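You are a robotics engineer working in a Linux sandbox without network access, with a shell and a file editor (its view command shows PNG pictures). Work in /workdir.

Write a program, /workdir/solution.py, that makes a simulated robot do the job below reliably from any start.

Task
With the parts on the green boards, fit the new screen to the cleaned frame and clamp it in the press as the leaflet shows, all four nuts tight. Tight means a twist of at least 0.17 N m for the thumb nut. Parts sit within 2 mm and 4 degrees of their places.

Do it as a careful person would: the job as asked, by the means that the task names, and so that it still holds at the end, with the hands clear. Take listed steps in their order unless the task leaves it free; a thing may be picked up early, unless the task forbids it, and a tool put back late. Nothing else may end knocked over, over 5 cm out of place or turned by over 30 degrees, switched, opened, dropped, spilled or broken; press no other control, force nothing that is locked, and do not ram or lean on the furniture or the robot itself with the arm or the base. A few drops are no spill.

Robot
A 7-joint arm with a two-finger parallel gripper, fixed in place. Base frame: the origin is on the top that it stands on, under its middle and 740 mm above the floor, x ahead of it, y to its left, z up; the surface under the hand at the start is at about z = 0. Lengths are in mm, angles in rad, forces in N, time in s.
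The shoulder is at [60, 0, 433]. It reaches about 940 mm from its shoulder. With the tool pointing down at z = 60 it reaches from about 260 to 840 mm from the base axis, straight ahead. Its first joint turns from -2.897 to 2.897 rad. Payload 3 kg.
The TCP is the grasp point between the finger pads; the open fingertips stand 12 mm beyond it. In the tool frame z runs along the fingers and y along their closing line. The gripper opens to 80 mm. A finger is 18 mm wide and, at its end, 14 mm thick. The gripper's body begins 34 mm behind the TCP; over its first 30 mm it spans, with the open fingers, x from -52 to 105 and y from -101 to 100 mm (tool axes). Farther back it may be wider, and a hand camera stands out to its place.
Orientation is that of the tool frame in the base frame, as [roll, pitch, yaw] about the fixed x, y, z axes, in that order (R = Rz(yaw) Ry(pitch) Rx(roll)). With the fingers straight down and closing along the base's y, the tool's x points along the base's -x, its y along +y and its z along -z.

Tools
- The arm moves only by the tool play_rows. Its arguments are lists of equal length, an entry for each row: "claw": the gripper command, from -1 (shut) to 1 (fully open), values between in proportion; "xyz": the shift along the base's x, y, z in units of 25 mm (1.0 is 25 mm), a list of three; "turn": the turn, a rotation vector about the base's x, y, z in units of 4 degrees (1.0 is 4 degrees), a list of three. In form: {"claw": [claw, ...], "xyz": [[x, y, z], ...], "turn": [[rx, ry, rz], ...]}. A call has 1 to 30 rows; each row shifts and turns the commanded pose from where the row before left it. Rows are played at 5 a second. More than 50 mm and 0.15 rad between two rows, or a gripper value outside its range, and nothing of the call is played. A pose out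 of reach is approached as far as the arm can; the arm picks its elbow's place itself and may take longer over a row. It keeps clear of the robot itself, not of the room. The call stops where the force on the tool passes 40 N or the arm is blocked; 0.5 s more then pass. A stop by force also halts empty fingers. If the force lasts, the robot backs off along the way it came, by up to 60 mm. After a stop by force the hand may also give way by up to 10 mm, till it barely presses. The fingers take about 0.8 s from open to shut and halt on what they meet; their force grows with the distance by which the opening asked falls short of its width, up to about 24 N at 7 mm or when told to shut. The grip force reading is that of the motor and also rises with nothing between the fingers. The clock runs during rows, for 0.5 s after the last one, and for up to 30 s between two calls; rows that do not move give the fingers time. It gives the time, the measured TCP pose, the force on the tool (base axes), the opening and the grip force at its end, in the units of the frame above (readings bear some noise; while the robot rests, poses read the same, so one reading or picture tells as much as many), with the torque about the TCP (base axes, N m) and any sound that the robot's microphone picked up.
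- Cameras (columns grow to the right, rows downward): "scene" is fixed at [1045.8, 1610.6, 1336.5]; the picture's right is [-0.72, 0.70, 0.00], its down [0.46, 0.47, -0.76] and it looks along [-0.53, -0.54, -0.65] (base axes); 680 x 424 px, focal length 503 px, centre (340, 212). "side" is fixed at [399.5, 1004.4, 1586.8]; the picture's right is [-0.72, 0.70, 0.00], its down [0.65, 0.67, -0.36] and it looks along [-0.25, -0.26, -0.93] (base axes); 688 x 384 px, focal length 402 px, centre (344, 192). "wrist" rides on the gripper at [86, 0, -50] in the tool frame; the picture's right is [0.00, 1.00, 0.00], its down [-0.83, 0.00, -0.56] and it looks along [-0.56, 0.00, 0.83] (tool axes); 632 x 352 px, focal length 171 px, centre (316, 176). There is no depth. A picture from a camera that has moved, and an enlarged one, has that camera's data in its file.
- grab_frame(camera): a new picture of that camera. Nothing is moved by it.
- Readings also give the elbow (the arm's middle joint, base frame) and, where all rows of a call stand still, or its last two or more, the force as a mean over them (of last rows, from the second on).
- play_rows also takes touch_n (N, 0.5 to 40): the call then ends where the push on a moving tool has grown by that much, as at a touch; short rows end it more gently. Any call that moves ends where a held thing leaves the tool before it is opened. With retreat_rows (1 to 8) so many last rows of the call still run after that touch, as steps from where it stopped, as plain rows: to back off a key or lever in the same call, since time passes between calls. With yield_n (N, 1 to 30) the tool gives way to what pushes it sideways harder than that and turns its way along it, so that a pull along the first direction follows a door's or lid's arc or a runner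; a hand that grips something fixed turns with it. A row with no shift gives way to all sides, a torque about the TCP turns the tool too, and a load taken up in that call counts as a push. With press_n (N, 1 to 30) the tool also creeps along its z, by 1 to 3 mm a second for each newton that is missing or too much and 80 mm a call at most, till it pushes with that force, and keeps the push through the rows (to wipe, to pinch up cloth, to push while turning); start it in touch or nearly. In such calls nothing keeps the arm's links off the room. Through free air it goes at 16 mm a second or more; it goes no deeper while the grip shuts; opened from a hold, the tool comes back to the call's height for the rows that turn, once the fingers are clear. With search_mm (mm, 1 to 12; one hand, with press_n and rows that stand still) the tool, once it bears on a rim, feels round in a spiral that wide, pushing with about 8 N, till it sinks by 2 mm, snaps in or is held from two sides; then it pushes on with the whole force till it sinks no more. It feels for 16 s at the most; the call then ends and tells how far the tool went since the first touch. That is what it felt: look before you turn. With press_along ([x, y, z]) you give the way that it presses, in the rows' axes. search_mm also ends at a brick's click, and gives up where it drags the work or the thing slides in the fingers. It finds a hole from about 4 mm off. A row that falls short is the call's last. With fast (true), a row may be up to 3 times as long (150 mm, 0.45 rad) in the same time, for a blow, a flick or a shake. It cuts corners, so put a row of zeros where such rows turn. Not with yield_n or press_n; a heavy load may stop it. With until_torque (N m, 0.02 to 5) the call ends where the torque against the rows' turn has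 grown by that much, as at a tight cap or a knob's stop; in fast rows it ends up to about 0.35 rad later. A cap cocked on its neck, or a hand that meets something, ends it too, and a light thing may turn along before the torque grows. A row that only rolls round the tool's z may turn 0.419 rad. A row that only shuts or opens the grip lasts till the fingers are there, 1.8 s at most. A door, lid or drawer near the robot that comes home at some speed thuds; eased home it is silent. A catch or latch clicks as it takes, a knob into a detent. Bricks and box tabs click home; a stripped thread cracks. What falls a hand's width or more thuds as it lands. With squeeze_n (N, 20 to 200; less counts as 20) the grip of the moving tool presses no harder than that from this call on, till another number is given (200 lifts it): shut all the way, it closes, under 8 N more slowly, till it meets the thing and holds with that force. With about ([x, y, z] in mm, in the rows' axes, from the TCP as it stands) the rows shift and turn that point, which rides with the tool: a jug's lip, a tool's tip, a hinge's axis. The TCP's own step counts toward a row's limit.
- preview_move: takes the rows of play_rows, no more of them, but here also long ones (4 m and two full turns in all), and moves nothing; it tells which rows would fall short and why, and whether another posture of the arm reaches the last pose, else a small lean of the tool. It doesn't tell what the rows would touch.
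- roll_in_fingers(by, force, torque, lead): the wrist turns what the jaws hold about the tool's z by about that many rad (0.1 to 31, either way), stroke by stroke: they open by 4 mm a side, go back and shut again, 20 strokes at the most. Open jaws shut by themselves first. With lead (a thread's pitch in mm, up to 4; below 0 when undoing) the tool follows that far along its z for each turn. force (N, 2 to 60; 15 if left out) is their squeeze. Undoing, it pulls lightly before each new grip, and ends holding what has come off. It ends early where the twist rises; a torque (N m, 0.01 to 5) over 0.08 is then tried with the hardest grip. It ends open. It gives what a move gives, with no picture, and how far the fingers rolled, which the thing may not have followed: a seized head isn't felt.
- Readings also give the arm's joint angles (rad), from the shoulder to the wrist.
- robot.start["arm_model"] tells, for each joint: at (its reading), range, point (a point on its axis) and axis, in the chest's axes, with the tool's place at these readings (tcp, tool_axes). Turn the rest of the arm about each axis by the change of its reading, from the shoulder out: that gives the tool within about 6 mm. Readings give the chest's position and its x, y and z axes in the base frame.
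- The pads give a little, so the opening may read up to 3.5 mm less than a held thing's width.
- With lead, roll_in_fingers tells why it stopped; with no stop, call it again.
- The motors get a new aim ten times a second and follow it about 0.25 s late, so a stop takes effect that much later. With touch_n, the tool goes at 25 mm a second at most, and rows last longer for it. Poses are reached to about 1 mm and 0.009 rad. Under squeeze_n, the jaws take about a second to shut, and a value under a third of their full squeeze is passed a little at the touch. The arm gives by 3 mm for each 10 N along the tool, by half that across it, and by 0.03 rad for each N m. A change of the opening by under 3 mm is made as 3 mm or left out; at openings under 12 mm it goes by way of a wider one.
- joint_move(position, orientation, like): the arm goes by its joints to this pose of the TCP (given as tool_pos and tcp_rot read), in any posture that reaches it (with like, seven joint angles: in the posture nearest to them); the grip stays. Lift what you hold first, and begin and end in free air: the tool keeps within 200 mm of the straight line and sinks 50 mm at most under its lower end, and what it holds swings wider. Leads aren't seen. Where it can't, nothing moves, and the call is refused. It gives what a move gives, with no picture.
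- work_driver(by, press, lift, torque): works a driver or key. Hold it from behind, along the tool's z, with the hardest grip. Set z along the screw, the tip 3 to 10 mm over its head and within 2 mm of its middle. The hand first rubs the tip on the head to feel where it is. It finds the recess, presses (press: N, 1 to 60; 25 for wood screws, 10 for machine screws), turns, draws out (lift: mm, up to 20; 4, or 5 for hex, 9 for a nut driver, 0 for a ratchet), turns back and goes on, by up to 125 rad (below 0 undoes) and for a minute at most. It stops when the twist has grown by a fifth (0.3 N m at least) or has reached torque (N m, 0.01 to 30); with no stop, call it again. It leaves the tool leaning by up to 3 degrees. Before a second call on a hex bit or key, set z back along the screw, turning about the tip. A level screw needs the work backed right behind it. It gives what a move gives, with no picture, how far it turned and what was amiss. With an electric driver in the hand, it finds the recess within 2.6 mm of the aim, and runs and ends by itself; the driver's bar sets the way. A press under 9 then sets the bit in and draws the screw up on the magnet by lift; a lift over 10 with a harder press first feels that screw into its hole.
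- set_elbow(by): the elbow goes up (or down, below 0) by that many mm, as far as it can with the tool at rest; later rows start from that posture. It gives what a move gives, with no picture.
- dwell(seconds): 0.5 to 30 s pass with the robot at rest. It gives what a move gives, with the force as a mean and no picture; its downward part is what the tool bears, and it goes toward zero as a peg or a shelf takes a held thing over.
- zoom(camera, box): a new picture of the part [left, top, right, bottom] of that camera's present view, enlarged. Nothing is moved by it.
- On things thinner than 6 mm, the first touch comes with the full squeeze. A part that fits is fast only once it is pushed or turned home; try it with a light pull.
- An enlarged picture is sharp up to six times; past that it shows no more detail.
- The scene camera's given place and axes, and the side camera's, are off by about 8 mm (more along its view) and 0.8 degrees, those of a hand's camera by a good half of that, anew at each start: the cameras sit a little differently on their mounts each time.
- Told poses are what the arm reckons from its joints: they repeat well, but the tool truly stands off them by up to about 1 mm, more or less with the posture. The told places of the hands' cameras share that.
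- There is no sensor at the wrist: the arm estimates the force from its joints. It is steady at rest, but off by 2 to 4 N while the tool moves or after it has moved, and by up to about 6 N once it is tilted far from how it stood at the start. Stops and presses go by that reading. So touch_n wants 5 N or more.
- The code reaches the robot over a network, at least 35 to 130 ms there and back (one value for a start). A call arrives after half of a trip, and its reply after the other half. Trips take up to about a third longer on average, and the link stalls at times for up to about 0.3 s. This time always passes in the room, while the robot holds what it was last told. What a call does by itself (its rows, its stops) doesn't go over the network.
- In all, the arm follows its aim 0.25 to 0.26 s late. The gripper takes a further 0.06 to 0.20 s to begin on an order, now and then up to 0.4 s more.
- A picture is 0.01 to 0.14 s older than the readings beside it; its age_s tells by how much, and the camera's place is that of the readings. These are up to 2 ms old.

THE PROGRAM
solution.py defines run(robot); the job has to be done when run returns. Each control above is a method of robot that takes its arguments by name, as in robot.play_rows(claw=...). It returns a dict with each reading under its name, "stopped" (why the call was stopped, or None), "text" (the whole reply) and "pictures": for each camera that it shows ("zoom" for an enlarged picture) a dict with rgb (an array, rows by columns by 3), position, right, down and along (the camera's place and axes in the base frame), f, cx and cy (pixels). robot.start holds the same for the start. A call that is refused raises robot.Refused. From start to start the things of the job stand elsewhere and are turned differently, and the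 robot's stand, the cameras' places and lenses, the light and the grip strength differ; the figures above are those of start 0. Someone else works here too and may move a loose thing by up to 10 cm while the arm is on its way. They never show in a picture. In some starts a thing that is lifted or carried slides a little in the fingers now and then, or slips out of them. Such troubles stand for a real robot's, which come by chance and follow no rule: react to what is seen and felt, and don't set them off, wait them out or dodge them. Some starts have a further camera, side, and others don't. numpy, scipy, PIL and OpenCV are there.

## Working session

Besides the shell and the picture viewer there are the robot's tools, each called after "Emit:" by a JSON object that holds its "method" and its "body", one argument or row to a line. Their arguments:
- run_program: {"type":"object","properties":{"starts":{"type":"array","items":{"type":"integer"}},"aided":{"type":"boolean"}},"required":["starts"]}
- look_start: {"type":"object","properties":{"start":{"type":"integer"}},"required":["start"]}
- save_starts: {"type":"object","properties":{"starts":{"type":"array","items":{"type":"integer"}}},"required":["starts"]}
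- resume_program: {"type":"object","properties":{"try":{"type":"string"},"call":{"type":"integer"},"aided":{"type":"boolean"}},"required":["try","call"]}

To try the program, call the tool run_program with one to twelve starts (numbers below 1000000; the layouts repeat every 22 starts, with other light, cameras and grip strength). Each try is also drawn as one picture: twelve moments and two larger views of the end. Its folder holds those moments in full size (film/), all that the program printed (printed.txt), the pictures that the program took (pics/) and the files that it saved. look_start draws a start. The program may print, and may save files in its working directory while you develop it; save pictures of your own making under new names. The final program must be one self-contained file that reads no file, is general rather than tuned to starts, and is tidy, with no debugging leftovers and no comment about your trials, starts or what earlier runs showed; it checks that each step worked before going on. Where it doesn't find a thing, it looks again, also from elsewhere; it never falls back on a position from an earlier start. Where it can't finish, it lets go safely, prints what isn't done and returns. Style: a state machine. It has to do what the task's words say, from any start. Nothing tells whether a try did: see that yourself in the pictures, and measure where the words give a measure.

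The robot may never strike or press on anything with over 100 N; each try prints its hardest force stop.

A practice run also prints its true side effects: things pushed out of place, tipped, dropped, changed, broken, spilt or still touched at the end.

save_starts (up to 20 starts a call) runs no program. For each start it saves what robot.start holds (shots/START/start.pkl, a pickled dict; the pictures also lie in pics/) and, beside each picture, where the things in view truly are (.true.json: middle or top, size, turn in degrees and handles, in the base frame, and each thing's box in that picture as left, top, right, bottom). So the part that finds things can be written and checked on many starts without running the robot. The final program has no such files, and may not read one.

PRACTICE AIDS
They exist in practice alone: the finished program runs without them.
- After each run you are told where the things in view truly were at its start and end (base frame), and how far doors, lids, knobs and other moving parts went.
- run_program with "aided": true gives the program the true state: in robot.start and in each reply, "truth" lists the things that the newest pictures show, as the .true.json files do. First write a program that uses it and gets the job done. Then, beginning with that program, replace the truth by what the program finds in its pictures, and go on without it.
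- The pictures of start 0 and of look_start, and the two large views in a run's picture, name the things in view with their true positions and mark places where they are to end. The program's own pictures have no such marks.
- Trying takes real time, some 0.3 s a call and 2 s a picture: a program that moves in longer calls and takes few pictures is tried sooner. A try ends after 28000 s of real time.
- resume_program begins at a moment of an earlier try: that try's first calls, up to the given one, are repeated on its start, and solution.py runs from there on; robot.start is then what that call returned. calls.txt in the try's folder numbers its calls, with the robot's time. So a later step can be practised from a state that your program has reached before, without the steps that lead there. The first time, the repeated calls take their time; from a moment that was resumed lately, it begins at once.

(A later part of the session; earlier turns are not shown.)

```bash
cd /workdir && cat src/l_finder.py && cat src/f_recognition.py
```

```text
# ----------------------------------------------------------------------------------------------
# Finding loose parts, and checking fitted ones.
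# ----------------------------------------------------------------------------------------------

def take_note(notes, part):
    """Takes the oldest note on a kind of part from a list; None if there is none."""
    index = next((i for i, (other, _) in enumerate(notes) if other is part), None)
    return None if index is None else notes.pop(index)[1]


class Finder:
    """Follows leads to loose parts, and looks anew when the leads run out."""

    CREDIBLE, CERTAIN = 0.33, 0.48

    def __init__(self, scout):
        self.scout = scout
        self.left, self.lost, self.missed, self.searched, self.strangers = [], [], [], [], []
        self.strayed = set()

    def leads(self, part):
        """The hunches that haven't been followed up since they were had, the best first."""
        known = [where[:3, 3] for other, where in self.scout.fitted + self.strangers if other is part]
        surveys = self.scout.surveys[:1 if part.home and part not in self.strayed else None]
        result = []
        for age, survey in enumerate(surveys):
            stale = known + [point for other, point, since in self.searched if other is part and since > age]
            result += [(score + survey.bias(where), where) for score, where in survey.hunches(part)
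                       if all(np.hypot(*(where[:3, 3] - point)[:2]) > 4 + 0.5 * part.radius for point in stale)]
        return sorted(result, key=lambda lead: -lead[0])

    def on_press(self):
        """The small parts that lie loose on the press. Each is noted as left there."""
        def on_top(where):
            return (abs(place(inverse(self.scout.press), where[:3, 3])[:2]) < PRESS_OUTLINE.max(0)).all() and where[2, 3] > 11

        found = []
        for part in (STOP, READER, SLEEVE, NUT):
            count = sum(other is part for other, _, _ in STEPS[len(self.scout.fitted):])
            for _, where in self.leads(part)[:count]:
                sighting = self.examine(part, where[:3, 3]) if on_top(where) else None
                if sighting is not None and on_top(sighting[0]):
                    found.insert(0, part)
                    self.left.insert(0, (part, sighting[0]))
        return found

    def left_points(self):
        """Points of the parts that have been set down on the bench."""
        return np.vstack([np.zeros((0, 3))] + [place(where, part.points) for part, where in self.left])

    def lose(self, part, point):
        """Notes that a part is astray somewhere near a point."""
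        self.lost.append((part, point * (1, 1, 0)))
        self.strayed.add(part)

    def examine(self, part, point):
        """Looks closely for a part near a point. Gives its pose and the points around it, or None."""
        self.searched.append((part, point, len(self.scout.surveys)))
        yaws = ()
        for needed in (self.CERTAIN, self.CREDIBLE):
            try:
                views = self.scout.inspect(point, part.large, yaws)
            except OutOfReach:
                return None
            where, belief = recognise(part, views, point)
            say('examine', part.name, point, '->', where[:3, 3], 'tilt %.0f belief %.2f' % (tilt(where), belief), truth_of(part, where))  #D
            keep('look ' + part.name, views, where=where, point=point)  #D
            if belief < 0.7 * self.CREDIBLE:
                return None
            if self.foreign(part, where, views):
                self.strangers.append((part, pose(point)))
                return None
            if belief >= needed:
                self.searched.append((part, where[:3, 3], len(self.scout.surveys)))
                return where, thinned(agreed(relief(views, np.arange(-4, 50, 1.0), 2), 1.5), 1.5)
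            point, yaws = where[:3, 3], heading(-self.scout.arm.tool[:3, 0]) + np.arange(60, 301, 30)
        return None

    def foreign(self, part, where, views):
        """Whether what was seen is fitted already, or is a look-alike: a sleeve, or a part on a blue board."""
        if any(other is part and np.linalg.norm((where - seat)[:3, 3]) < 6 for other, seat in self.scout.fitted):
            return True
        if part.home is None:
            return False
        if part is SELFIE and recognise(SLEEVE, views, where[:3, 3] - 5 * Z)[1] > credence(part, where, views):
            return True
        return colour_at(place(where, part.home.skin[:, POINT]), views, BLUE) > 0.5

    def find(self, part):
        """The pose of a loose part of a kind and the points around it."""
        scout, misses = self.scout, 0
        while misses < 18:
            strangers = len(self.strangers)
            score, where = np.inf, take_note(self.left, part)
            if where is None:
                if misses in (2, 5, 13) and any(other is part for other, _ in self.missed):
                    self.lose(part, take_note(self.missed, part))
                astray = take_note(self.lost, part)
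                if astray is not None:
                    scout.survey_around(astray)
                if misses in (8, 15) or not self.leads(part):
                    scout.survey_bench(45 * place(turn(Z, 100 * len(scout.surveys)), X))
                score, where = next(iter(self.leads(part)), (0.0, None))
                say('leads', part.name, [round(float(s), 2) for s, _ in self.leads(part)[:7]])  #D
            if where is None:
                break
            sighting = self.examine(part, where[:3, 3])
            if sighting is not None:
                return sighting
            if score == np.inf:
                self.lose(part, where[:3, 3])
            elif len(self.strangers) > strangers:
                continue
            else:
                self.missed.append((part, where[:3, 3]))
            misses += 1
        raise Trouble(f"no {part.name} is to be found")

    def measure(self, part, seat):
        """The pose of a part that should be in its seat, and whether it is."""
        views = self.scout.inspect(seat[:3, 3], part.large)
        boxes = [(seat @ shift(z=-1.5), np.array([12, 12, 2.5]))] if part.tiny else []
        leeway = (3, 3, 1, 0.002, 0.002, 0.1) if part.tiny else (3, 3, 3, 0.1, 0.1, 0.1)
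        where, _ = fit(part.model, seat, views, (2, 1.5, 1, 0.8, 0.6), leeway, boxes)
        belief = credence(part, where, views, boxes)
        error = difference(inverse(seat) @ where, np.eye(4))
        say('check', part.name, error * S6, 'belief %.2f' % belief, truth_of(part, seat))  #D
        keep('check ' + part.name, views, where=where, seat=seat)  #D
        turned = np.degrees(np.linalg.norm(error[3:6 if part.folds else 5]))
        placed = np.hypot(*error[:2]) < (3 if part.thin else 2) and abs(error[2]) < (2.5 if part.thin else 1.8)
        grille = part is EARPIECE and colour_at(place(where, grid((-1, 0, 1), range(-4, 5), 1.9).reshape(-1, 3)), views, PALE) > 0.5
        return where, (belief > 0.24 or grille) and placed and turned < (3 if part.large else 8)


# ----------------------------------------------------------------------------------------------
# Telling the parts: roughly in the pictures of a survey, closely in pictures from near by.
# ----------------------------------------------------------------------------------------------

FREE, LEVEL = (30, 30, 30, 1, 1, 1), (30, 30, 30, 0.002, 0.002, 1)


def colour_share(model, view, boxes=()):
    """How well the least fitting colour of a model's skin is borne out by a picture."""
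    skin = model.seen_from(view.eye, boxes)[1]
    skin = skin[view.contains(view.project(skin[:, POINT]))]
    if not len(skin):
        return 0.0
    seen = view.sample(view.project(skin[:, POINT])[None])
    groups = {colour: skin[:, COLOUR] == colour for colour in set(skin[:, COLOUR])}
    return min(likeness(seen, colour)[0, group].mean() for colour, group in groups.items() if group.mean() > 0.04)


def colour_at(points, views, colour):
    return np.mean([likeness(view.sample(view.project(points)[None]), colour).mean() for view in views])


def credence(part, where, views, boxes=()):
    """How well pictures bear out a part at a pose. Each picture may be a little off."""
    total = 0.0
    for view in views:
        reach = max(0.3, 1.2 / view.scale(where[:3, 3]))
        near, share = fit(part.model, where, [view], reach * np.array([2, 1.5, 1]), (0.5,) * 3 + (0.01,) * 3, boxes)
        total += share * (1 + 2 * colour_share(part.model.at(near), view, boxes)) / 3
    return total / len(views)


def recognise(part, views, near):
    """The likeliest pose of a part near a point, and its credence."""
    step = np.clip(part.radius / 12, 0.6, 3.5)
    coarse, fine = step * np.array([2.5, 2, 1.5, 1.5, 1]), (min(step, 1.5), 1, 0.8, 0.6)
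    spans, turning = (8 + 0.2 * part.radius,) * 2 + (8,), np.clip(np.degrees(2 * step / part.radius), 5, 12)

    def tried(start, first, then):
        where, _ = fit(part.model, fit(part.model, start, views, coarse, first)[0], views, fine, then)
        return credence(part, where, views) * (1.15 if then is LEVEL else 1 if where[2, 2] > -0.5 else 0.85), where

    resting = [found for rest in part.rests
               for found in search(part.model, views, pose(near), part.turns_at(rest, turning), spans, step, 3)]
    leaning = search(part.model, views, pose(near), part.leaning_turns(turning), spans, 1.3 * step, 4)
    results = [tried(where, LEVEL, LEVEL) for _, where in resting]
    results += [tried(where, first, FREE) for _, where in resting[:1] + leaning for first in (LEVEL, FREE)]
    _, best = max(results, key=lambda result: result[0])
    results += [tried(best @ twin, LEVEL, LEVEL if abs(wrap(tilt(best @ twin), 90)) < 0.5 else FREE) for twin in part.twins]
    score, best = max(results, key=lambda result: result[0])
    return best @ turn(X, 180) if part is SLEEVE and best[2, 2] < 0 else best, score


class Survey:
    """Pictures of the bench from above, and hunches of where parts are in them.

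    It covers what lies within reach of a middle. If it is astray, it is made for a part that has
    left its place and may lie anyhow.
    """

    CELL = 2.0

    def __init__(self, views, middle, reach, astray):
        self.views, self.middle, self.astray = views, middle, astray
        self.clouds = relief(views, np.arange(-6, 64, 2.0), 2)
        self.cells = np.float32(grid(*(np.arange(c - reach, c + reach, self.CELL) for c in middle[:2]), 10))
        self.ranked = {}

    def colour_map(self, colour):
        corner = self.cells[0, 0]
        to_bench = np.array([[self.CELL, 0, corner[0]], [0, self.CELL, corner[1]], [0, 0, 1]])
        total = np.float32((0, 0.5))
        for view in self.views:
            seen = np.dstack([likeness(view.image.blurred(-1), colour), np.ones(view.size[::-1])]).astype("f4")
            total = total + cv2.warpPerspective(seen, view.homography(corner[2]) @ to_bench, self.cells.shape[1::-1],
                                                flags=cv2.INTER_LINEAR | cv2.WARP_INVERSE_MAP)
        return total[..., 0] / total[..., 1]

    def bare_top(self):
        """Points of the largest white part of the bench."""
        cells = self.cells[::3, ::3] * (1, 1, 0)
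        seen = [np.where(view.contains(view.project(cells)), view.sample(view.project(cells), 2).min(2), 0)
                for view in self.views]
        light = np.sum(seen, 0) / np.maximum(np.count_nonzero(seen, 0), 1)
        white = cv2.erode(np.uint8(light > 0.83 * np.percentile(light, 97)), np.ones((5, 5), "u1"))
        labels = cv2.connectedComponents(white)[1]
        return cells[labels == 1 + np.bincount(labels.ravel())[1:].argmax()]

    def height_map(self, low, high):
        points = np.vstack(self.clouds)
        index = np.round((points[(points[:, 2] > low) & (points[:, 2] < high)] - self.cells[0, 0]) / self.CELL)
        index = index[((index[:, :2] >= 0) & (index[:, :2] < self.cells.shape[1::-1])).all(1)].astype(int)
        result = np.zeros(self.cells.shape[:2], "f4")
        result[index[:, 1], index[:, 0]] = 1
        return result

    def spots(self, part, at_home):
        """Places that show the sign of a part."""
        by_height = isinstance(part.sign, tuple)
        if at_home:
            signs = -self.colour_map(GREEN)
        elif by_height:
            signs = self.height_map(*part.sign)
        else:
            signs = self.colour_map(part.sign)
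        size, spacing = (12, 12) if part is PLATE else (min(*part.high[:2], 25), min(1.2 * part.radius, 50))
        signs = cv2.GaussianBlur(signs, (0, 0), 0.7 * size / self.CELL)
        surround, faintest = (1, 0.05) if at_home else (1.5, 0.01) if by_height and size < 10 else (0.7, 0.05)
        if size < 20:
            signs -= surround * cv2.GaussianBlur(signs, (0, 0), 2 * size / self.CELL)
        for _ in range(30 if part.radius > 20 else 300 if part is SLEEVE else 150):
            _, strength, _, (column, row) = cv2.minMaxLoc(signs)
            if strength < faintest:
                return
            cv2.circle(signs, (column, row), int(spacing / self.CELL), 0, -1)
            yield self.cells[row, column].astype(float)

    def rate(self, part, spot, at_home):
        """How well a part fits near a spot, and its pose there."""
        views = [view for view in self.views if view.contains(view.project(spot), 5)]
        views = sorted(views, key=lambda view: np.linalg.norm(view.eye - spot))[:3]
        if not views:
            return 0.0, pose(spot)
        step = np.clip(part.radius / 12, 0.7 / views[0].scale(spot), 4)
        span = 12 if part is PLATE else np.clip(0.55 * part.radius, 6, 40)
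        turns = part.turns_at(0, np.clip(np.degrees(1.5 * step / part.radius), 5, 20))
        if not part.large and not at_home:
            turns += part.turns_at(90, 15 if part is STOP else 30)
        model, level, rise = (part.model + part.home, 15, 2) if at_home else (part.model, part.high[2] + 9, 9)
        score, where = search(model, views, shift(*spot[:2], level), turns, (span, span, rise), step, 1)[0]
        if at_home:
            score *= 1.5 * np.mean([colour_share(part.home.at(where), view) for view in views])
        return score * (1 + np.mean([colour_share(part.model.at(where), view) for view in views])) / 2, where

    def bias(self, where):
        """What is astray is likelier to be near where it was lost."""
        return 0.3 * self.astray * np.exp(-np.hypot(*(where[:3, 3] - self.middle)[:2]) / 100)

    def hunches(self, part):
        """The scores and poses that are worth a closer look, the best first."""
        if part not in self.ranked:
            at_home = part.home is not None and not self.astray
            self.ranked[part] = kept = []
            spots = sorted(self.spots(part, at_home), key=lambda spot: (spot[0] // 120, spot[1]))
            for score, where in sorted((self.rate(part, spot, at_home) for spot in spots), key=lambda rated: -rated[0]):
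                if all(np.linalg.norm((where - other)[:2, 3]) > 0.7 * part.radius for _, other in kept):
                    kept.append((score, where))
        return self.ranked[part]
```

```bash
cd /workdir && cat src/k_grips.py src/m_hands.py
```

```text
# ----------------------------------------------------------------------------------------------
# Grips: how a part may be held so that it can be both taken up and set down.
# ----------------------------------------------------------------------------------------------

PLAY = 1.8


class Grip:
    """A way to hold a part: hold is the tool's pose in the part's frame, and gap is how far from
    the part the open fingers are."""

    def __init__(self, part, hold, width, gap, cost):
        self.part, self.hold, self.width, self.gap, self.cost = part, hold, width, gap, cost

    def load(self):
        """The part's box in the tool's frame."""
        return [self.part.box(inverse(self.hold))]

    def coaxial(self):
        return self.hold[2, 2] < -0.999 and np.hypot(*self.hold[:2, 3]) < 0.5

    def fingers(self, gap=None):
        """The room that the fingers take as they shut on the part from a gap away, or let it go."""
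        shut, opened = finger_boxes(self.width + 1), finger_boxes(self.width + 2 * (gap or self.gap))
        return [(pose((a + b)[:3, 3] / 2), half + abs(a - b)[:3, 3] / 2) for (a, half), (b, _) in zip(shut, opened)]


def pad_places(part, breadth, pitch):
    """Places of the TCP beside a face of a part, for a hand pitched against it, with their costs.
    A round part touches along a line, which has to lie well inside the pads."""
    bottom, top = part.body[2:]
    half, margin = (0.5, 2) if part.round else (breadth / 2, 0)
    face = grid(np.linspace(-half, half, 41), np.linspace(bottom, top, 21))[..., [0, 2, 1]].reshape(-1, 3)
    face = place(turn(Y, -180 - pitch), face)
    wanted = min(2 * half, 18) * min(part.bite - margin, top - bottom) / (2 * half * (top - bottom))
    offsets = (0, 10, -10, 20, -20, 32, -32) if half > 40 else (0, 2, -2, 4, -4, 6.5, -6.5)
    for offset in face[:, 0].mean() + np.array(offsets):
        beside = face[abs(face[:, 0] - offset) <= 9 - margin / 2]
        for bite in part.bite * np.array([0.6, 0.8, 1, 1.25, 1.6]):
            depth = beside[:, 2].min(initial=1e3) + bite - TIP
            covered = beside[(beside[:, 2] < depth + TIP - margin) & (beside[:, 2] > depth - 6.5)]
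            share = len(covered) / len(face) / wanted
            if share > (0.5 if part.round else 0.25):
                aside = abs(covered[:, 0].mean() - face[:, 0].mean()) / (15 if half > 40 else 3)
                cost = 2.5 * abs(np.log(share)) + 0.5 * abs(np.log(bite / part.bite)) + aside
                yield (offset, 0, depth), cost + abs(covered[:, 0].mean() - offset) / 6


def grips(part, where):
    """All ways to hold a part from above."""
    found = []
    yaws = (0, 180) if part.large else (0, 90, 180, 270)
    if part.round:
        yaws = heading(where[2, :2]) + np.arange(0, 360, 15)
    places = {}
    for yaw in yaws:
        faced = where @ turn(Z, yaw)
        roll, plumb = abs(90 - angle(faced[:3, 1], Z)), np.degrees(np.arctan2(faced[2, 0], faced[2, 2]))
        breadth, width = part.body[:2] if round(yaw) % 180 == 0 else part.body[1::-1]
        pitches = (0, 8, -8, 16, -16, 26, -26) + (35, -35) * part.round if abs(plumb) < 12 else np.arange(-180, 180, 7.5)
        for pitch in pitches:
            lean = wrap(pitch - plumb)
            if roll < 28 and -42 < lean < 56:
                if (breadth, pitch) not in places:
                    places[breadth, pitch] = list(pad_places(part, breadth, pitch))
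                for position, cost in places[breadth, pitch]:
                    hold = tool_down(yaw, pitch) @ shift(*position)
                    cost += (abs(lean) + 2 * roll) / 25
                    found += [Grip(part, hold, width, 4, cost), Grip(part, hold, width, 2, cost + 1)]
    return found


def rough_grips(part, where):
    """Ways to seize a small level part askew, so that it turns as the fingers shut."""
    found = []
    if part.folds and not part.large and tilt(where) < 12:
        for yaw in (yaw for yaw in range(0, 360, 15) if 0 < abs(wrap(yaw, 90)) < (20 if part is STOP else 50)):
            width = np.ptp(place(turn(Z, -yaw), part.points)[:, 1])
            for (position, cost), pitch in ((p, pitch) for pitch in (0, 16, -16) for p in pad_places(part, min(part.body[:2]), pitch)):
                cost += 4 + abs(wrap(yaw, 90)) / 20 + abs(pitch) / 25
                found.append(Grip(part, tool_down(yaw, pitch) @ shift(*position), width, 2, cost))
    return found


def side_grips(part, where):
    """Ways to hold a small part that lies on its side by its top and its bottom, to carry it as it lies."""
    found = []
    if not part.large and not part.tiny and abs(tilt(where) - 90) < 25:
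        bottom, top = part.body[2] if part is STOP else part.low[2], part.body[3]
        tips = shift(*place(where, (0, 0, (bottom + top) / 2)) - 0.1 * part.body[0] * Z)
        for yaw, pitch in itertools.product((90, -90), (0, 16, -16, 30, -30)):
            tool = tips @ tool_down(heading(where[:3, 2]) + yaw, pitch) @ shift(z=-TIP)
            found += [Grip(part, inverse(where) @ tool, top - bottom, gap, 4 + abs(pitch) / 25 - gap / 2) for gap in (4, 2)]
    return found


def crowding(tool, boxes, points, margin):
    """How much points get in the way of boxes of the tool's frame."""
    local = place(inverse(tool), points[points[:, 2] > lowest(tool, boxes) - margin])
    return np.clip(1 - distance_to(local, boxes) / margin, 0, 2).sum()


class Berth:
    """Where a part is to be set down: the poses that will do with their costs, the level on which
    the fingers would land, the points that they must keep clear of, how far the part may drop, and
    how far the hand may lean."""

    def __init__(self, poses, floor, points, drop, lean):
        self.poses, self.floor, self.drop, self.lean = poses, floor, drop, lean
        self.points = near(points, poses[0][1][:3, 3], 75)


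def attitudes(grip, where):
    """How a held part may be let go on the bench: the tilt at which it comes to rest, how far it
    has to topple for that, and its turn."""
    part, axis = grip.part, grip.hold[:3, 1]
    if abs(axis[2]) > 0.7:
        return [(90, 0, pose(axes=where[:3, :3]))]
    side = np.sign(np.cross(Z, where[:3, 2]) @ where[:3, :3] @ axis + 1e-9)
    rests = part.rests[1:] if part is STOP and tilt(where) > 20 else part.rests
    steepest = {0: 45 if part.tiny else 18, 50: 0, 90: 9 if part.tiny else 18}
    return [(rest, beyond, turn(axis, side * (rest + beyond))) for rest in rests for beyond in range(0, steepest[rest] + 1, 9)
            if rest + beyond <= tilt(where) + 4 * (not beyond)] or [(0, 0, np.eye(4))]


class Planner:
    """Chooses grips."""

    def __init__(self, scout):
        self.scout, self.chain = scout, scout.arm.chain
        self.stretches = {}

    def stretch(self, tool):
        """How awkward it is for the arm to come down to about a pose; inf if it can't."""
        key = tuple(np.round(np.r_[tool[:3, 3] / 15, 30 * tool[:3, 0], 30 * tool[:3, 2]]))
        if key not in self.stretches:
            low = self.chain.solve(tool)
            high = None if low is None else self.chain.solve(shift(z=50) @ tool)
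            wrist = np.inf if high is None else max(abs(low[4]), abs(high[4]))
            self.stretches[key] = 2 * max(wrist - 1, 0) + self.chain.twist_cost(tool) / 2
        return self.stretches[key]

    def strain(self, tool, points):
        """How awkward a pose is for the hand's body and for the arm; inf if it can't be taken."""
        if lowest(tool, HAND_BOXES) < 7 or self.stretch(tool) == np.inf:
            return np.inf
        tall = near(self.scout.tall, tool[:3, 3], 330)
        if any(clearance(shift(z=rise) @ tool, HAND_BOXES, tall, room) < room for rise, room in ((0, 6), (30, 8))):
            return np.inf
        crowded = crowding(tool, HAND_BOXES, points, 6)
        return np.inf if crowded > 12 else crowded / 4 + self.stretch(tool)

    def shortfall(self, grip, tool, berth):
        """How far above its berth a part is when the fingers can go no lower."""
        fingers = grip.fingers(PLAY)
        least = max(berth.floor + 0.3 - lowest(tool, fingers), 0)
        for rise in np.arange(least, berth.drop + 0.01, 0.5):
            if clearance(shift(z=rise) @ tool, fingers, berth.points, 0.3) >= 0.3:
                return rise
        return np.inf

    def choose(self, options, where, points, berths, barred=()):
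        """The best of some grips on a part amid points, and the pose in which to set it down; None if
        there is none. berths gives the berth for a grip. Tool poses like the barred ones are avoided."""
        if not options:
            return None
        part = options[0].part
        bottom = place(where, part.points)[:, 2].min()
        floor = max(bottom, 0) + 0.6 if bottom < 8 else bottom - 2
        points = near(points, where[:3, 3], 160)
        points = points[(distance_to(points, [part.box(where)]) > 2.5) & (points[:, 2] > min(bottom, 5) + 2)]
        solid_points = near(self.scout.press_points(), where[:3, 3], 160)
        close, solid_close = (near(cloud, where[:3, 3], 75) for cloud in (points, solid_points))
        best, choice, known = np.inf, None, {}
        for grip in sorted(options, key=lambda grip: grip.cost):
            if grip.cost >= best:
                break
            tool, fingers = where @ grip.hold, grip.fingers()
            if lowest(tool, fingers) < floor or clearance(tool, fingers, solid_close, 0.3) < 0.3:
                continue
            cost = grip.cost + min(crowding(tool, fingers, close, 1.5) / 4, 8)
            cost += 3 * sum(abs(tool[:3, 1] @ other[:3, 1]) > 0.9 for other in barred)
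            cost += 3 * sum(abs(difference(tool, other)[3:]).max() < 0.1 for other in barred)
            cost += self.strain(tool, np.vstack([points, solid_points])) if cost < best else 0
            eye = place(tool @ shift(z=-25), self.scout.camera.mount[:3, 3])
            berth = berths(grip) if cost < best and self.scout.in_sight(where[:3, 3], eye, 5) else None
            for extra, goal in berth.poses if berth else ():
                key = np.round(goal @ grip.hold, 2).tobytes() + bytes([int(grip.width)])
                if key not in known and cost + extra < best:
                    known[key] = self.awkwardness(grip, goal @ grip.hold, berth)
                if cost + extra + known.get(key, np.inf) < best:
                    best, choice = cost + extra + known[key], (grip, goal)
        if choice: say('plan', part.name, 'cost %.1f' % best, 'w', choice[0].width, 'gap', choice[0].gap, choice[0].hold[:3, 3], 'lean %.0f %.0f' % tuple(angle((w @ choice[0].hold)[:3, 2], -Z) for w in (where, choice[1])))  #D
        return choice

    def resting(self, grip, where, points):
        """The pose in which the shut fingers rest on top of a part, upright if there is room for that."""
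        sides = (np.arange(-size, size + 1) / 2 for size in grip.part.body[:2])
        face = place(where, grid(*sides, grip.part.high[2]).reshape(-1, 3))
        leaning = where @ grip.hold
        plumb = shift(*place(leaning, (0, 0, TIP))) @ tool_down(heading(leaning[:3, 1]) - 90)
        solid_points = self.scout.press_points()
        for tool in (plumb, leaning):
            local = place(inverse(tool), face)
            tool = tool @ shift(z=local[(abs(local[:, :2]) < (9, 14)).all(1), 2].min(initial=50) - TIP)
            if clearance(tool, finger_boxes(0), solid_points, 1) >= 1 and self.strain(tool, np.vstack([points, solid_points])) < 6:
                break
        return tool

    def rightings(self, spot):
        """For each way that a part on its side may point at a spot, how awkward it is to lean the hand over it."""
        points = near(np.vstack([self.scout.low, self.scout.press_points()]), spot[:3, 3], 160)
        return {yaw: min(2 * self.strain(spot @ shift(z=16) @ tool_down(yaw, 45), points), 10) for yaw in range(0, 360, 45)}

    def bench_berths(self, where, spot):
        """For each grip, a berth on the bench in which a part that lies anyhow is as nearly upright as
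        may be. One that stays on its side has to lie so that the hand can lean over to right it."""
        rightings = self.rightings(spot)

        def berth(grip):
            part, poses = grip.part, []
            for rest, beyond, attitude in attitudes(grip, where):
                attitude = turn(Z, -heading(attitude[:3, 2]) if rest else 0) @ attitude
                landed = shift(z=-place(attitude, part.points)[:, 2].min()) @ attitude
                poses += [(rest / 4 + beyond / 8 + (rightings[yaw] if rest else 0), spot @ turn(Z, yaw) @ landed)
                          for yaw in range(0, 360, 180 if part.large else 45)]
            poses.sort(key=lambda option: option[0])
            return Berth(poses, spot[2, 3] + 0.3, np.zeros((0, 3)), 4 if part.tiny else 1.5, 60)

        return berth

    def twister(self, where):
        """An upright grip on a nut that is on its stud."""
        holds = [tool_down(yaw) @ shift(z=NUT.bite - NUT.body[3] - TIP) for yaw in range(0, 360, 30)]
        points = self.scout.press_points()
        return Grip(NUT, min(holds, key=lambda hold: self.strain(where @ hold, points)), NUT.body[1], 4, 0)

    def awkwardness(self, grip, tool, berth):
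        lean = angle(tool[:3, 2], -Z)
        rise = self.shortfall(grip, tool, berth) if lean < berth.lean else np.inf
        if rise == np.inf:
            return rise
        points = np.vstack([near(self.scout.low, tool[:3, 3], 160), berth.points])
        return lean / 15 + 2 * rise / max(berth.drop, 1) + self.strain(shift(z=rise) @ tool, points)


# ----------------------------------------------------------------------------------------------
# Handling parts.
# ----------------------------------------------------------------------------------------------

class Hands:
    """Takes parts up, sets them down, presses them home, and screws nuts on."""

    SEEN_TIP = 9.2
    REACHES = (2, 1.5, 1, 0.8, 0.6, 0.4)
    CORNERS = ((50, 16.5), (-50, -16.5))
    TWIST = 0.28

    def __init__(self, scout, planner):
        self.scout, self.planner, self.arm, self.camera = scout, planner, scout.arm, scout.camera

    def fingers(self, tool):
        """The boxes by which the fingers hide things."""
        return [(tool @ middle, half) for middle, half in finger_boxes(self.arm.opening, self.SEEN_TIP)]

    def look_again(self, part, where, limit):
        """The pose of a part at a known height, from the hand's present place. It must be near where it was seen."""
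        view, boxes = self.camera.shoot(place(where, 1.3 * part.points)), self.fingers(self.arm.tool)
        seen, _ = fit(part.model, where, [view], (limit, *self.REACHES), (3, 3, 0.05, 0.002, 0.002, 0.05), boxes)
        belief = credence(part, seen, [view], boxes)
        say('  pre', difference(seen, where)[[0, 1, 5]] * (1, 1, 57.3), 'belief %.2f' % belief, truth_of(part, seen))  #D
        keep('pre ' + part.name, [view], where=seen)  #D
        if belief < 0.18 or np.linalg.norm((seen - where)[:3, 3]) > limit:
            raise Trouble(f"the {part.name} isn't where it was")
        return seen

    def gauge(self, grip, where, points):
        """Learns the height of a thin part by touching its top, and gives its pose."""
        arm, hover, resting = self.arm, self.arm.tool, self.planner.resting(grip, where, points)
        arm.set_opening(0)
        arm.move(shift(z=5) @ resting)
        height = arm.sound(resting)
        say('  gauge %.2f' % height, 'lean %.0f' % angle(resting[:3, 2], -Z), truth_of(grip.part, where))  #D
        arm.move(hover)
        arm.set_opening(grip.width + 2 * grip.gap)
        if abs(height) > 2.5:
            raise Trouble(f"the {grip.part.name} isn't felt where it was seen")
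        return self.look_again(grip.part, shift(z=height) @ where, 2.5)

    def reach_for(self, grip, where):
        """Goes down until a part is between the open fingers."""
        arm, tool = self.arm, where @ grip.hold
        depth = TIP - place(inverse(grip.hold), grip.part.points)[:, 2].min()
        tips = [(x, 0, TIP) for x in (-9, 9)]
        above = tool @ shift(z=-min(depth, 2 * grip.part.bite) - 2.5)
        arm.move(above)
        arm.settle(above, tips, grip.gap / 5, 4, 1)
        if not arm.feel(tool, 1.5):
            arm.settle(tool, tips, 0.7, 8 if grip.part.thin else 3, 0.3)
        say('  at', place(inverse(tool), arm.tool[:3, 3]), arm.force)  #D
        if place(inverse(arm.tool), tool[:3, 3])[2] > 0.45 * grip.part.bite:
            raise Trouble(f"the fingers didn't get down beside the {grip.part.name}")

    def shut_on(self, grip, where):
        arm = self.arm
        arm.set_opening(0)
        say('  shut', arm.opening, place(inverse(where @ grip.hold), arm.tool[:3, 3]), arm.force)  #D
        if not max(min(*grip.part.body[:2], grip.width) - 4.5, 4) < arm.opening < grip.width + 1.5:
            raise Trouble(f"the fingers didn't shut on the {grip.part.name}")
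        offset = place(inverse(where @ grip.hold), arm.tool[:3, 3]) * (1, 0, 1)
        grip.hold, arm.holding = grip.hold @ shift(*offset), True

    def regard(self, grip):
        """Measures how the part sits in the fingers, in which it may have slid. Gives the picture."""
        part, held = grip.part, inverse(grip.hold)
        view = self.camera.shoot(place(self.arm.tool @ held, 1.5 * part.points))
        back = self.camera.mount[:3, 3] - held[:3, 3]
        frame = shift(*held[:3, 3]) @ turn(Y, np.degrees(np.arctan2(back[0], back[2])))
        local, start, boxes = view.within(self.arm.tool @ frame), inverse(frame) @ held, self.fingers(inverse(frame))
        if not part.tiny:
            start = self.slid(part, start, local, boxes)
        seen, share = fit(part.model, start, [local], self.REACHES, (1, 0.5, 0.15, 0.01, 0.03, 0.01), boxes)
        say('  hand', difference(frame @ seen, held) * S6, 'share %.2f' % share, truth_of(part, self.arm.tool @ frame @ seen))  #D
        keep('hand ' + part.name, [view], where=self.arm.tool @ frame @ seen, hold=grip.hold, opening=self.arm.opening, mount=self.camera.mount)  #D
        if share < 0.15:
            raise Trouble(f"the {part.name} has shifted in the fingers")
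        grip.hold = inverse(frame @ seen)
        return view

    def slid(self, part, held, view, boxes):
        """The pose to which a held part has slid between the pads, if it clearly has. The view is
        told in a frame whose z points to the camera and whose y is the fingers' closing line."""
        step, span = np.clip(part.radius / 25, 0.5, 2), min(part.radius / 2, 14)
        turns = [lean @ held for lean in leans([Y], range(-24, 25, 6))]
        guesses = [held] + [guess for _, guess in search(part.model, [view], np.eye(4), turns, (span, step, span), step, 2)]
        fits = [fit(part.model, guess, [view], self.REACHES, (3, 0.5, 3, 0.05, 0.2, 0.02), boxes) for guess in guesses]
        beliefs = [share * (share + credence(part, where, [view], boxes)) for where, share in fits]
        best = fits[np.argmax(beliefs) if max(beliefs) > 1.4 * beliefs[0] else 0][0]
        slide = difference(best, held)
        say('  slide', slide * S6, np.round(100 * np.array(beliefs)).astype(int))  #D
        return best if np.linalg.norm(slide[:3]) > 1.7 or abs(slide[4]) > 0.06 else held

    def sight(self, view, grip, seat):
        """A seat in the frame, put right by a picture that shows the frame behind the held part."""
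        frame = self.scout.frame
        boxes = self.fingers(self.arm.tool) + [(self.arm.tool @ middle, half) for middle, half in grip.load()]
        seen, share = fit(FRAME.model, frame, [view], self.REACHES, (3, 3, 0.02, 0.001, 0.001, 0.01), boxes)
        say('  sight', difference(inverse(frame) @ seen, np.eye(4))[[0, 1, 5]] * (1, 1, 57.3), '%.2f' % share)  #D
        return seen @ inverse(frame) @ seat if share > 0.3 else seat

    def miss(self, grip, goal):
        """How far the held part is from a pose."""
        return (self.arm.tool @ inverse(grip.hold) - goal)[:3, 3]

    def aim(self, grip, goal, height):
        """Brings the held part exactly over a pose."""
        part = grip.part
        ends = place(inverse(grip.hold), [part.low, np.r_[part.high[:2], part.low[2]]])
        self.arm.settle(shift(z=height) @ goal @ grip.hold, ends, 0.35, 10)

    def set_down(self, grip, goal):
        """Carries the part to a place on the bench and lowers it until it lands."""
        try:
            self.scout.travel(shift(z=10) @ goal @ grip.hold, grip.load())
            self.arm.feel(shift(z=-2) @ goal @ grip.hold, 1.0, 6.0)
            say('  down', self.miss(grip, goal), self.arm.force)  #D
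            if self.miss(grip, goal)[2] > 7:
                raise Obstructed("something lies there")
        except Obstructed:
            self.scout.note_obstacle(goal[:3, 3])
            raise

    def insert(self, grip, planned, berth):
        """Carries the part to its seat and lowers it as far as the fingers can go."""
        arm, part = self.arm, grip.part
        self.scout.travel(shift(z=part.entry + 7) @ planned @ grip.hold, grip.load())
        for attempt in range(4):
            view = self.regard(grip)
            seat = self.sight(view, grip, planned) if part.thin else planned
            if angle((seat @ grip.hold)[:3, 2], -Z) > berth.lean + 4:
                raise Trouble(f"the {part.name} has turned in the fingers")
            least = part.entry - 2 if part is NUT else min(self.planner.shortfall(grip, seat @ grip.hold, berth), part.drop)
            self.aim(grip, seat, max(part.entry, least) + 1.5)
            say('  above', difference(inverse(seat) @ arm.tool @ inverse(grip.hold), np.eye(4)) * S6, 'least %.1f' % least)  #D
            touched = arm.feel(shift(z=least - 1) @ seat @ grip.hold, 1.5 if part.entry > 12 else 0.7, 6.0)
            say('  down', touched, difference(inverse(seat) @ arm.tool @ inverse(grip.hold), np.eye(4)) * S6, arm.force)  #D
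            if self.miss(grip, seat)[2] > least + 1.3 and not part.thin:
                arm.press(10, 10, search_mm=2.5)
                say('  search', difference(inverse(seat) @ arm.tool @ inverse(grip.hold), np.eye(4)) * S6, arm.force)  #D
            miss = self.miss(grip, seat)
            if miss[2] < max(least, part.entry * part.thin) + 1.5 and not (part.thin and np.hypot(*miss[:2]) > 0.7 + 0.2 * attempt):
                if part is STOP:
                    arm.press(12)
                return
            arm.rise(part.entry + 7 - miss[2], 15)
        raise Obstructed(f"the {part.name} doesn't go into its place")

    def let_go(self):
        arm = self.arm
        arm.set_opening(arm.opening + 2 * PLAY + 1.5)
        arm.move(arm.tool @ shift(z=-15), stride=8)

    def land_thumb(self, point, level):
        """Sets the shut fingers down over a point in the frame, clear of its rim. Gives the pose
        that they would have on a level above its floor, and how far above that they have landed."""
        spot = self.scout.frame @ shift(*np.clip(point, *self.CORNERS[::-1]), FRAME_FLOOR + level + TIP)
        tools = [spot @ tool_down(yaw) for yaw in (90, -90)]
        points = self.scout.press_points()
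        tool = min(tools, key=lambda tool: self.planner.strain(tool, points) + angle(tool[:3, 0], self.arm.tool[:3, 0]) / 100)
        self.scout.travel(shift(z=9) @ tool, opening=0)
        self.arm.settle(shift(z=9) @ tool, [(0, 0, TIP)], 1.0, 3, 2)
        height = self.arm.sound(tool)
        say('  thumb', point, '%.2f' % height)  #D
        return tool, height

    def gauge_frame(self):
        """The frame's pose, with the height and the slope that the fingers feel on its floor."""
        heights = []
        for corner in self.CORNERS:
            heights.append(self.land_thumb(corner, 0)[1])
            self.arm.rise(10)
        across = np.r_[np.subtract(*self.CORNERS), 0]
        slope = np.degrees((heights[0] - heights[1]) / np.linalg.norm(across))
        return self.scout.frame @ shift(z=np.mean(heights)) @ turn(np.cross(across, Z), slope)

    def press_home(self, part, seat):
        """Presses a thin part into its place with the shut fingers. Tells whether it lies flush then."""
        middle = place(inverse(self.scout.frame), seat[:3, 3])
        level, flush = max(middle[2] + part.high[2] - FRAME_FLOOR, 0), True
        for point in self.CORNERS if part.large else [middle[:2]]:
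            tool, height = self.land_thumb(point, level)
            for force in (9, 12, 15):
                if 0.6 < height < 4.8:
                    height = (self.arm.press(force, 10, search_mm=3) - tool)[2, 3]
                    say('  rub', force, '%.2f' % height, self.arm.reply['text'].split('\n')[-1][:150])  #D
            flush &= height <= 0.6
            self.arm.rise(10)
        return flush

    def screw_down(self):
        """Turns the nut between the fingers until it is tight. Tells whether it got so."""
        arm, tight = self.arm, False
        arm.holding = False
        for _ in range(5):
            stopped = arm.read(arm.robot.roll_in_fingers(by=31, force=15, torque=self.TWIST, lead=1.0))
            say('  roll', arm.tool[:3, 3], arm.opening, [l for l in arm.reply['text'].split('\n') if l.startswith(('fingers', 'stro', 'stop'))])  #D
            tight = "torque asked for" in (stopped or "")
            if tight:
                break
        arm.claw = arm.opening / 40 - 1
        arm.move(arm.tool @ shift(z=-15), stride=8)
        return tight
```

```bash
cd /workdir && cat src/z_run.py devtail.py dry.py off.py
```

```text
# ----------------------------------------------------------------------------------------------
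# The job, as a state machine. Each state is a method that gives the next one, or None at the end.
# ----------------------------------------------------------------------------------------------

class Job:
    TRIES = 16

    def __init__(self, robot):
        self.arm = Arm(robot)
        self.camera = Camera(self.arm)
        self.scout = Scout(self.arm, self.camera)
        self.finder, self.planner = Finder(self.scout), Planner(self.scout)
        self.hands = Hands(self.scout, self.planner)
        self.in_the_way = None
        self.part = self.seat = self.where = self.points = self.grip = self.goal = None
        self.direct = self.refused = False
        self.barred, self.tries, self.tightened = [], 0, 0

    def run(self, state):
        while state is not None:
            try:
                state = state()
            except (Trouble, self.arm.robot.Refused) as trouble:
                print(f"Trouble: {trouble}")
                say('  in state', state.__name__)  #D
                state = None if state in (self.finish, self.give_up) else self.after(trouble)

    def after(self, trouble):
        """The state that deals with a trouble."""
        self.tries += 4 if isinstance(trouble, Blocked) else 1
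        if self.tries > self.TRIES:
            return self.give_up
        if isinstance(trouble, Dropped):
            return self.after_drop
        return self.put_aside if self.arm.holding else self.back_off

    def map_bench(self):
        scout = self.scout
        self.camera.look_at_fingers()
        scout.find_press()
        scout.survey_bench()
        scout.measure_press()
        say('press', scout.press[:3, 3], heading(scout.press[:3, 0]))  #D
        self.in_the_way = [PLATE] + self.finder.on_press()
        return self.next_step

    def next_step(self):
        """Clears the press, fits the parts in the leaflet's order, and goes round the nuts once more."""
        fitted = self.scout.fitted
        self.barred = []
        snapshot(self)  #D
        if self.in_the_way:
            self.part, self.seat = self.in_the_way[0], None
        elif len(fitted) < len(STEPS):
            self.part, anchor, position = STEPS[len(fitted)]
            self.seat = (self.scout.press if anchor is PRESS else self.scout.frame) @ shift(*position)
        elif self.tightened < len(STUDS):
            self.part, self.seat = fitted[self.tightened - len(STUDS)]
        else:
            return self.finish
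        say('STEP', len(fitted), self.part.name, 'park' if self.seat is None else '')  #D
        return self.locate

    def locate(self):
        if len(self.scout.fitted) == len(STEPS):
            self.where, self.points = self.seat, self.scout.low
            return self.tighten
        self.where, points = self.finder.find(self.part)
        self.scout.forget(self.part, self.where)
        self.points = np.vstack([points, self.scout.low, self.finder.left_points()])
        if self.part is NUT and self.seat is not None and self.on_stud():
            return self.tighten
        self.finder.left.append((self.part, self.where))
        leaning = tilt(self.where) > (60 if self.part is STOP else 20)
        return self.plan_aside if self.seat is None or leaning else self.plan_direct

    def on_stud(self):
        offset = (self.where - self.seat)[:3, 3]
        return np.hypot(*offset[:2]) < 2 and -2 < offset[2] < NUT.entry - 1 and tilt(self.where) < 8

    def seat_berth(self):
        poses = [(0, self.seat @ like) for like in self.part.like_turns()]
        return Berth(poses, self.seat[2, 3] + self.part.floor, self.scout.press_points(), self.part.drop, 18)

    def choose(self, options, berths):
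        """Picks a grip and a goal that the arm can go to. Tells whether there is one."""
        barred = list(self.barred)
        for _ in range(3):
            choice = self.planner.choose(options, self.where, self.points, berths, barred)
            if choice is None:
                return False
            self.grip, self.goal = choice
            tools = [self.where @ self.grip.hold, shift(z=5) @ self.goal @ self.grip.hold]
            if self.scout.can_visit(tools, HAND_BOXES + self.grip.fingers() + self.grip.load()):
                return True
            say('  cannot visit')  #D
            barred.append(tools[0])
        return False

    def plan_direct(self):
        berth, options = self.seat_berth(), grips(self.part, self.where)
        if self.part is NUT:
            options = [grip for grip in options if grip.coaxial()]
        self.direct = self.choose(options, lambda grip: berth)
        return self.pick if self.direct else self.plan_aside

    def free_spots(self, wish):
        """A few free places on the bench for the part in hand, well apart."""
        spots = []
        for spot in self.scout.free_spots(self.part, wish, self.finder.left_points()):
            if len(spots) < 15 and all(np.linalg.norm(difference(spot, other) * (1, 1, 1, 0, 0, 80)) > 70 for other in spots):
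                spots.append(spot)
        if tilt(self.where) > 40:
            spots.sort(key=lambda spot: sorted(self.planner.rightings(spot).values())[1] > 3)
        return spots[:5]

    def plan_aside(self):
        self.direct = False
        options = sum((kind(self.part, self.where) for kind in (grips, rough_grips, side_grips)), [])
        for spot in self.free_spots(self.where[:3, 3]):
            if self.choose(options, self.planner.bench_berths(self.where, spot)):
                say('  spot', place(inverse(self.scout.press), spot[:3, 3]), 'tilt %.0f' % tilt(self.goal))  #D
                return self.pick
        raise Trouble(f"there is no way to take hold of the {self.part.name}")

    def pick(self):
        part, grip, tool = self.part, self.grip, self.where @ self.grip.hold
        self.barred.append(tool)
        self.scout.travel(tool @ shift(z=-25), opening=grip.width + 2 * grip.gap)
        gauged = part.thin and tilt(self.where) < 12
        self.hands.look_again(part, self.where, 3.5 if gauged else 2.5)
        if gauged:
            self.where = self.hands.gauge(grip, self.where, self.points)
        self.hands.reach_for(grip, self.where)
        self.hands.shut_on(grip, self.where)
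        self.barred.pop()
        self.finder.left.pop()
        self.arm.rise(25, 10)
        return self.insert if self.direct else self.set_aside

    def set_aside(self):
        self.hands.set_down(self.grip, self.goal)
        self.hands.let_go()
        self.finder.left.append((self.part, self.goal))
        if self.seat is None:
            self.in_the_way.pop(0)
            if self.part.large:
                self.scout.survey_around(self.where[:3, 3])
            return self.next_step
        self.tries += 1
        return self.give_up if self.tries > self.TRIES else self.look_over_press if self.refused else self.locate

    def look_over_press(self):
        """Looks for what may have kept a part out of its place."""
        self.refused = False
        self.scout.survey_around(self.scout.press[:3, 3])
        self.in_the_way = self.finder.on_press()
        return self.next_step if self.in_the_way else self.locate

    def put_aside(self):
        """Finds a place on the bench for a part that couldn't be fitted."""
        self.arm.rise(20, 10)
        self.direct = False
        for spot in self.free_spots(self.arm.tool[:3, 3]):
            berth = self.planner.bench_berths(self.where, spot)(self.grip)
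            cost, self.goal = min(((cost + self.planner.awkwardness(self.grip, goal @ self.grip.hold, berth), goal)
                                   for cost, goal in berth.poses), key=lambda option: option[0])
            if cost < np.inf:
                return self.set_aside
        return self.give_up

    def insert(self):
        try:
            self.hands.insert(self.grip, self.goal, self.seat_berth())
        except Obstructed:
            self.refused = True
            raise
        if self.part is NUT:
            return self.screw_down
        self.hands.let_go()
        self.finder.left.append((self.part, self.goal))
        return self.press_home if self.part.thin else self.check

    def press_home(self):
        if not self.hands.press_home(self.part, self.goal):
            raise Trouble(f"the {self.part.name} doesn't lie flush")
        return self.check

    def tighten(self):
        """Goes back to a nut that is on its stud."""
        self.goal, self.grip = self.seat, self.planner.twister(self.where)
        self.scout.travel(self.where @ self.grip.hold @ shift(z=-25), opening=self.grip.width + 2 * self.grip.gap)
        self.hands.reach_for(self.grip, self.where)
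        return self.screw_down

    def screw_down(self):
        again = len(self.scout.fitted) == len(STEPS)
        if not again:
            self.finder.left.append((self.part, self.goal))
        if not self.hands.screw_down():
            raise Trouble("the nut hasn't got tight")
        if again:
            self.tightened, self.tries = self.tightened + 1, 0
        return self.next_step if again else self.check

    def check(self):
        """Looks whether the part is in its seat."""
        where, seated = self.finder.measure(self.part, self.goal)
        if not seated:
            raise Trouble(f"the {self.part.name} isn't seated")
        if self.part is FRAME:
            self.scout.frame = upright(where)
            self.goal = self.scout.frame = self.hands.gauge_frame()
        self.finder.left.pop()
        self.scout.fitted.append((self.part, self.goal))
        self.tries = 0
        return self.next_step

    def after_drop(self):
        """Looks for a part that has slipped out, first in its seat if it was over that."""
        below = self.arm.tool @ inverse(self.grip.hold)
        self.arm.rise(20, 10)
        self.arm.set_opening(40)
        if self.direct and np.hypot(*(below - self.goal)[:2, 3]) < 8:
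            self.finder.left.append((self.part, self.goal))
            return self.locate if self.part is NUT else self.press_home if self.part.thin else self.check
        self.finder.lose(self.part, below[:3, 3])
        return self.locate

    def back_off(self):
        """Frees the fingers and goes up, to try again."""
        arm = self.arm
        if arm.claw == -1 and arm.opening > 2:
            arm.set_opening(arm.opening + 8)
        if arm.tool[2, 3] < 90:
            arm.move(arm.tool @ shift(z=-20), stride=10)
        return self.map_bench if self.in_the_way is None else self.locate

    def finish(self):
        print("The screen is fitted and clamped.")
        self.arm.rise(60)

    def give_up(self):
        """Tells what is left to do, lowers what the hand holds until it lands, and draws back."""
        arm = self.arm
        undone = [f"the {part.name}" for part, _, _ in STEPS[len(self.scout.fitted):]]
        print("Not done:", ", ".join(undone + ["the last tightening of the nuts"]))
        if arm.holding:
            arm.feel(shift(z=-lowest(arm.tool, self.grip.load())) @ arm.tool, 3, 6)
            arm.set_opening(arm.opening + 8)
        arm.rise(max(130 - arm.tool[2, 3], 0))


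def run(robot):
    job = Job(robot)
    job.run(job.map_bench)


# ---- development only
import pickle, time, traceback, sys, io
np.set_printoptions(precision=1, suppress=True, linewidth=200, floatmode='fixed')
LOG = []; TRUTH = {}; CALLS = []; SNAPS = []; NOW = []; SAID = []; SPY = None
S6 = np.array([1, 1, 1, 57.3, 57.3, 57.3])
NAMES={'end stop':STOP,'cleaned phone frame':FRAME,'fingerprint reader':READER,'earpiece':EARPIECE,'selfie camera':SELFIE,'replacement screen':SCREEN,'pressure pad':PAD,'stop sleeve':SLEEVE,'press plate':PLATE,'thumb nut':NUT}
PN={p.name:p for p in KINDS}
def pack(v): return dict(rgb=v.image.rgb, f=v.f, centre=v.centre, camera=v.camera, tool=v.tool, white=v.image.white)
def unpack(d): return View(dict(rgb=d['rgb'],f=d['f'],cx=d['centre'][0]+.5,cy=d['centre'][1]+.5),d['camera'],d['tool'],d['white'])
def put(e):
    with open('seq.pkl', 'ab') as f: pickle.dump(e, f)
    LOG.append(dict(tag=e['tag']))
def keep(tag, views=(), **k): put(dict(tag=tag, views=[pack(v) for v in views], call=SPY.n, truth=list(NOW), **k))
def load(run, only=None):
    import os
    L = pickle.load(open(f'/workdir/runs/{run}/log.pkl', 'rb')); p = f'/workdir/runs/{run}/seq.pkl'
    if os.path.exists(p):
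        f = open(p, 'rb')
        for i in range(len(L['log'])):
            e = pickle.load(f)
            if only is None or e['tag'] in only: L['log'][i] = e
    return L
def say(*a):
    b = io.StringIO(); _print(*a, file=b); SAID.append(f'{SPY.n:4d} L{len(LOG):<3d} ' + b.getvalue())
_print = print
def print(*a): say('>>', *a); _print(SPY.n, *a)
def truth_of(part, where):
    T = [t for t in NOW if NAMES.get(t['name']) is part]
    if not T: return ''
    t = min(T, key=lambda t: np.linalg.norm(t['centre'] - where[:3, 3]))
    return 'T%s t%d y%d' % (str(t['centre'] - where[:3, 3]).replace(' ', ','), t['tilt'], wrap(t['yaw'] - heading(where[:3, 0]), 360 / (part.folds or 360)))
class Spy:
    def __init__(s, robot, n=0): s.r = robot; s.start = robot.start; s.Refused = robot.Refused; s.n = n; s.note(robot.start); s.fix()
    def fix(s):
        if 'wrist' not in s.start.get('pictures', {}): s.start = {**s.start, 'pictures': s.grab_frame(camera='wrist')['pictures']}
    def note(s, r):
        T = r.get('truth', [])
        T = T if isinstance(T, list) else T['things']
        if T: NOW[:] = T
        for t in T: TRUTH[(t['name'], tuple(t['centre']))] = t
    def __getattr__(s, name):
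        def call(**k):
            r = getattr(s.r, name)(**k); s.n += 1; s.note(r)
            CALLS.append((s.n, name, {a: b for a, b in k.items() if a not in ('xyz', 'turn', 'claw')}, len(k.get('claw', ())), r.get('text')))
            if r.get('stopped') and 'touch_n' not in k and 'until_torque' not in k: say('  STOP', name, r['stopped'][:150])
            for l in (r.get('text') or '').split('\n'):
                if 'sound' in l.lower() or 'heard' in l.lower(): say('  SOUND', l[:150])
            return r
        return call
def snapshot(job):
    sc, f = job.scout, job.finder
    nm = lambda rows: [(r[0].name,) + tuple(r[1:]) for r in rows]
    SNAPS.append(dict(call=SPY.n, claw=job.arm.claw, press=sc.press, frame=sc.frame, strangers=nm(f.strangers), mount=job.camera.mount, white=job.camera.white, tall=sc.tall, low=sc.low, fitted=nm(sc.fitted),
        left=nm(f.left), lost=nm(f.lost), searched=nm(f.searched), missed=nm(f.missed), strayed=[p.name for p in f.strayed], way=[p.name for p in job.in_the_way], ranked=[{p.name: r for p, r in s.ranked.items()} for s in sc.surveys],
        surveys=[i for i, e in enumerate(LOG) if e['tag'] in ('survey', 'around')]))
def restore(job, run, call):
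    L = load(run, ('survey', 'around')); st = [s for s in L['snaps'] if s['call'] <= call][-1]; sc, f = job.scout, job.finder
    un = lambda rows: [(PN[r[0]],) + tuple(r[1:]) for r in rows]
    job.arm.claw = st['claw']; sc.press, sc.tall, sc.low, sc.fitted = st['press'], st['tall'], st['low'], un(st['fitted']); job.camera.mount, job.camera.white = st['mount'], st['white']
    sc.frame = st.get('frame'); f.strangers = un(st.get('strangers', []))
    f.left, f.lost, f.searched = un(st['left']), un(st['lost']), un(st['searched']); f.missed = un(st.get('missed', [])); f.strayed = {PN[n] for n in st.get('strayed', [])}; job.in_the_way = [PN[n] for n in st['way']]
    for i, r in zip(st['surveys'], st['ranked']):
        e = L['log'][i]; put(e); s = Survey([unpack(d) for d in e['views']], *e['args']); s.ranked = {PN[n]: v for n, v in r.items()}; sc.surveys.append(s)
def save():
    with open('log.pkl', 'wb') as f: pickle.dump(dict(log=LOG, calls=CALLS, truth=list(TRUTH.values()), snaps=SNAPS, start={**SPY.start, 'pictures': {'wrist': SPY.start['pictures']['wrist']}}), f)
    with open('said.txt', 'w') as f: f.write(''.join(SAID))
RESUME = None
def first(job): return job.next_step
def run(robot):
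    global SPY
    t0 = time.process_time(); SPY = Spy(robot, RESUME[1] if RESUME else 0)
    try:
        job = Job(SPY)
        if RESUME: restore(job, *RESUME)
        job.run(first(job) if RESUME else job.map_bench)
    except Exception:
        say(traceback.format_exc()); _print(traceback.format_exc()[-600:])
    import resource; _print('peak', resource.getrusage(0).ru_maxrss // 1024, 'calls', SPY.n, 'cpu %.0f' % (time.process_time() - t0), 't', job.arm.reply['t']); save()


def _direct(self):
    nxt = _pd(self)
    if not self.direct: return nxt
    say('  DRY ready', self.part.name); self.finder.left.pop(); self.finder.strangers.append((self.part, self.where))
    self.scout.low = np.vstack([self.scout.low, thinned(place(self.where, self.part.points), 2)])
    if self.part is FRAME: self.scout.frame = self.goal
    self.scout.fitted.append((self.part, self.goal)); self.tries = 0
    return None if len(self.scout.fitted) == len(STEPS) else self.next_step
_pd = Job.plan_direct; Job.plan_direct = _direct
_pp = Scout.press_points
import glob,pickle,time,os,sys,re
for _f in sorted(glob.glob('/workdir/src/[a-z]_*.py')): exec(compile(open(_f).read(),_f,'exec'))
exec(compile(open('/workdir/devtail.py').read(),'devtail.py','exec'))
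_d=open('/workdir/dev.py').read(); exec(_d[_d.index('def toolpose'):_d.index('def unpack')])
from mont import mont
print=_print; say=_print
def snapshot(j): pass
def keep(*a,**k): pass
def views(e): return [unpack(d) for d in e['views']]
def u8(v): return np.clip(v.image.balanced(),0,255).astype("u1")
def put(e): pass
class Fake:
    class Refused(Exception): pass
    def __init__(s,start): s.start=start; s.n=0
    def preview_move(s,**k): return {'text':''}
def offline(run,call=None):
    global SPY
    L=load(run); st=L.get('start') or pickle.load(open(f"/workdir/shots/{run.split('start')[1]}/start.pkl",'rb'))
    SPY=Fake(st); job=Job(SPY)
    if call: restore(job,run,call)
    return job,L['log']
def cloud(V): return thinned(agreed(relief(V, np.arange(-4, 50, 1.0), 2), 1.5), 1.5)
```

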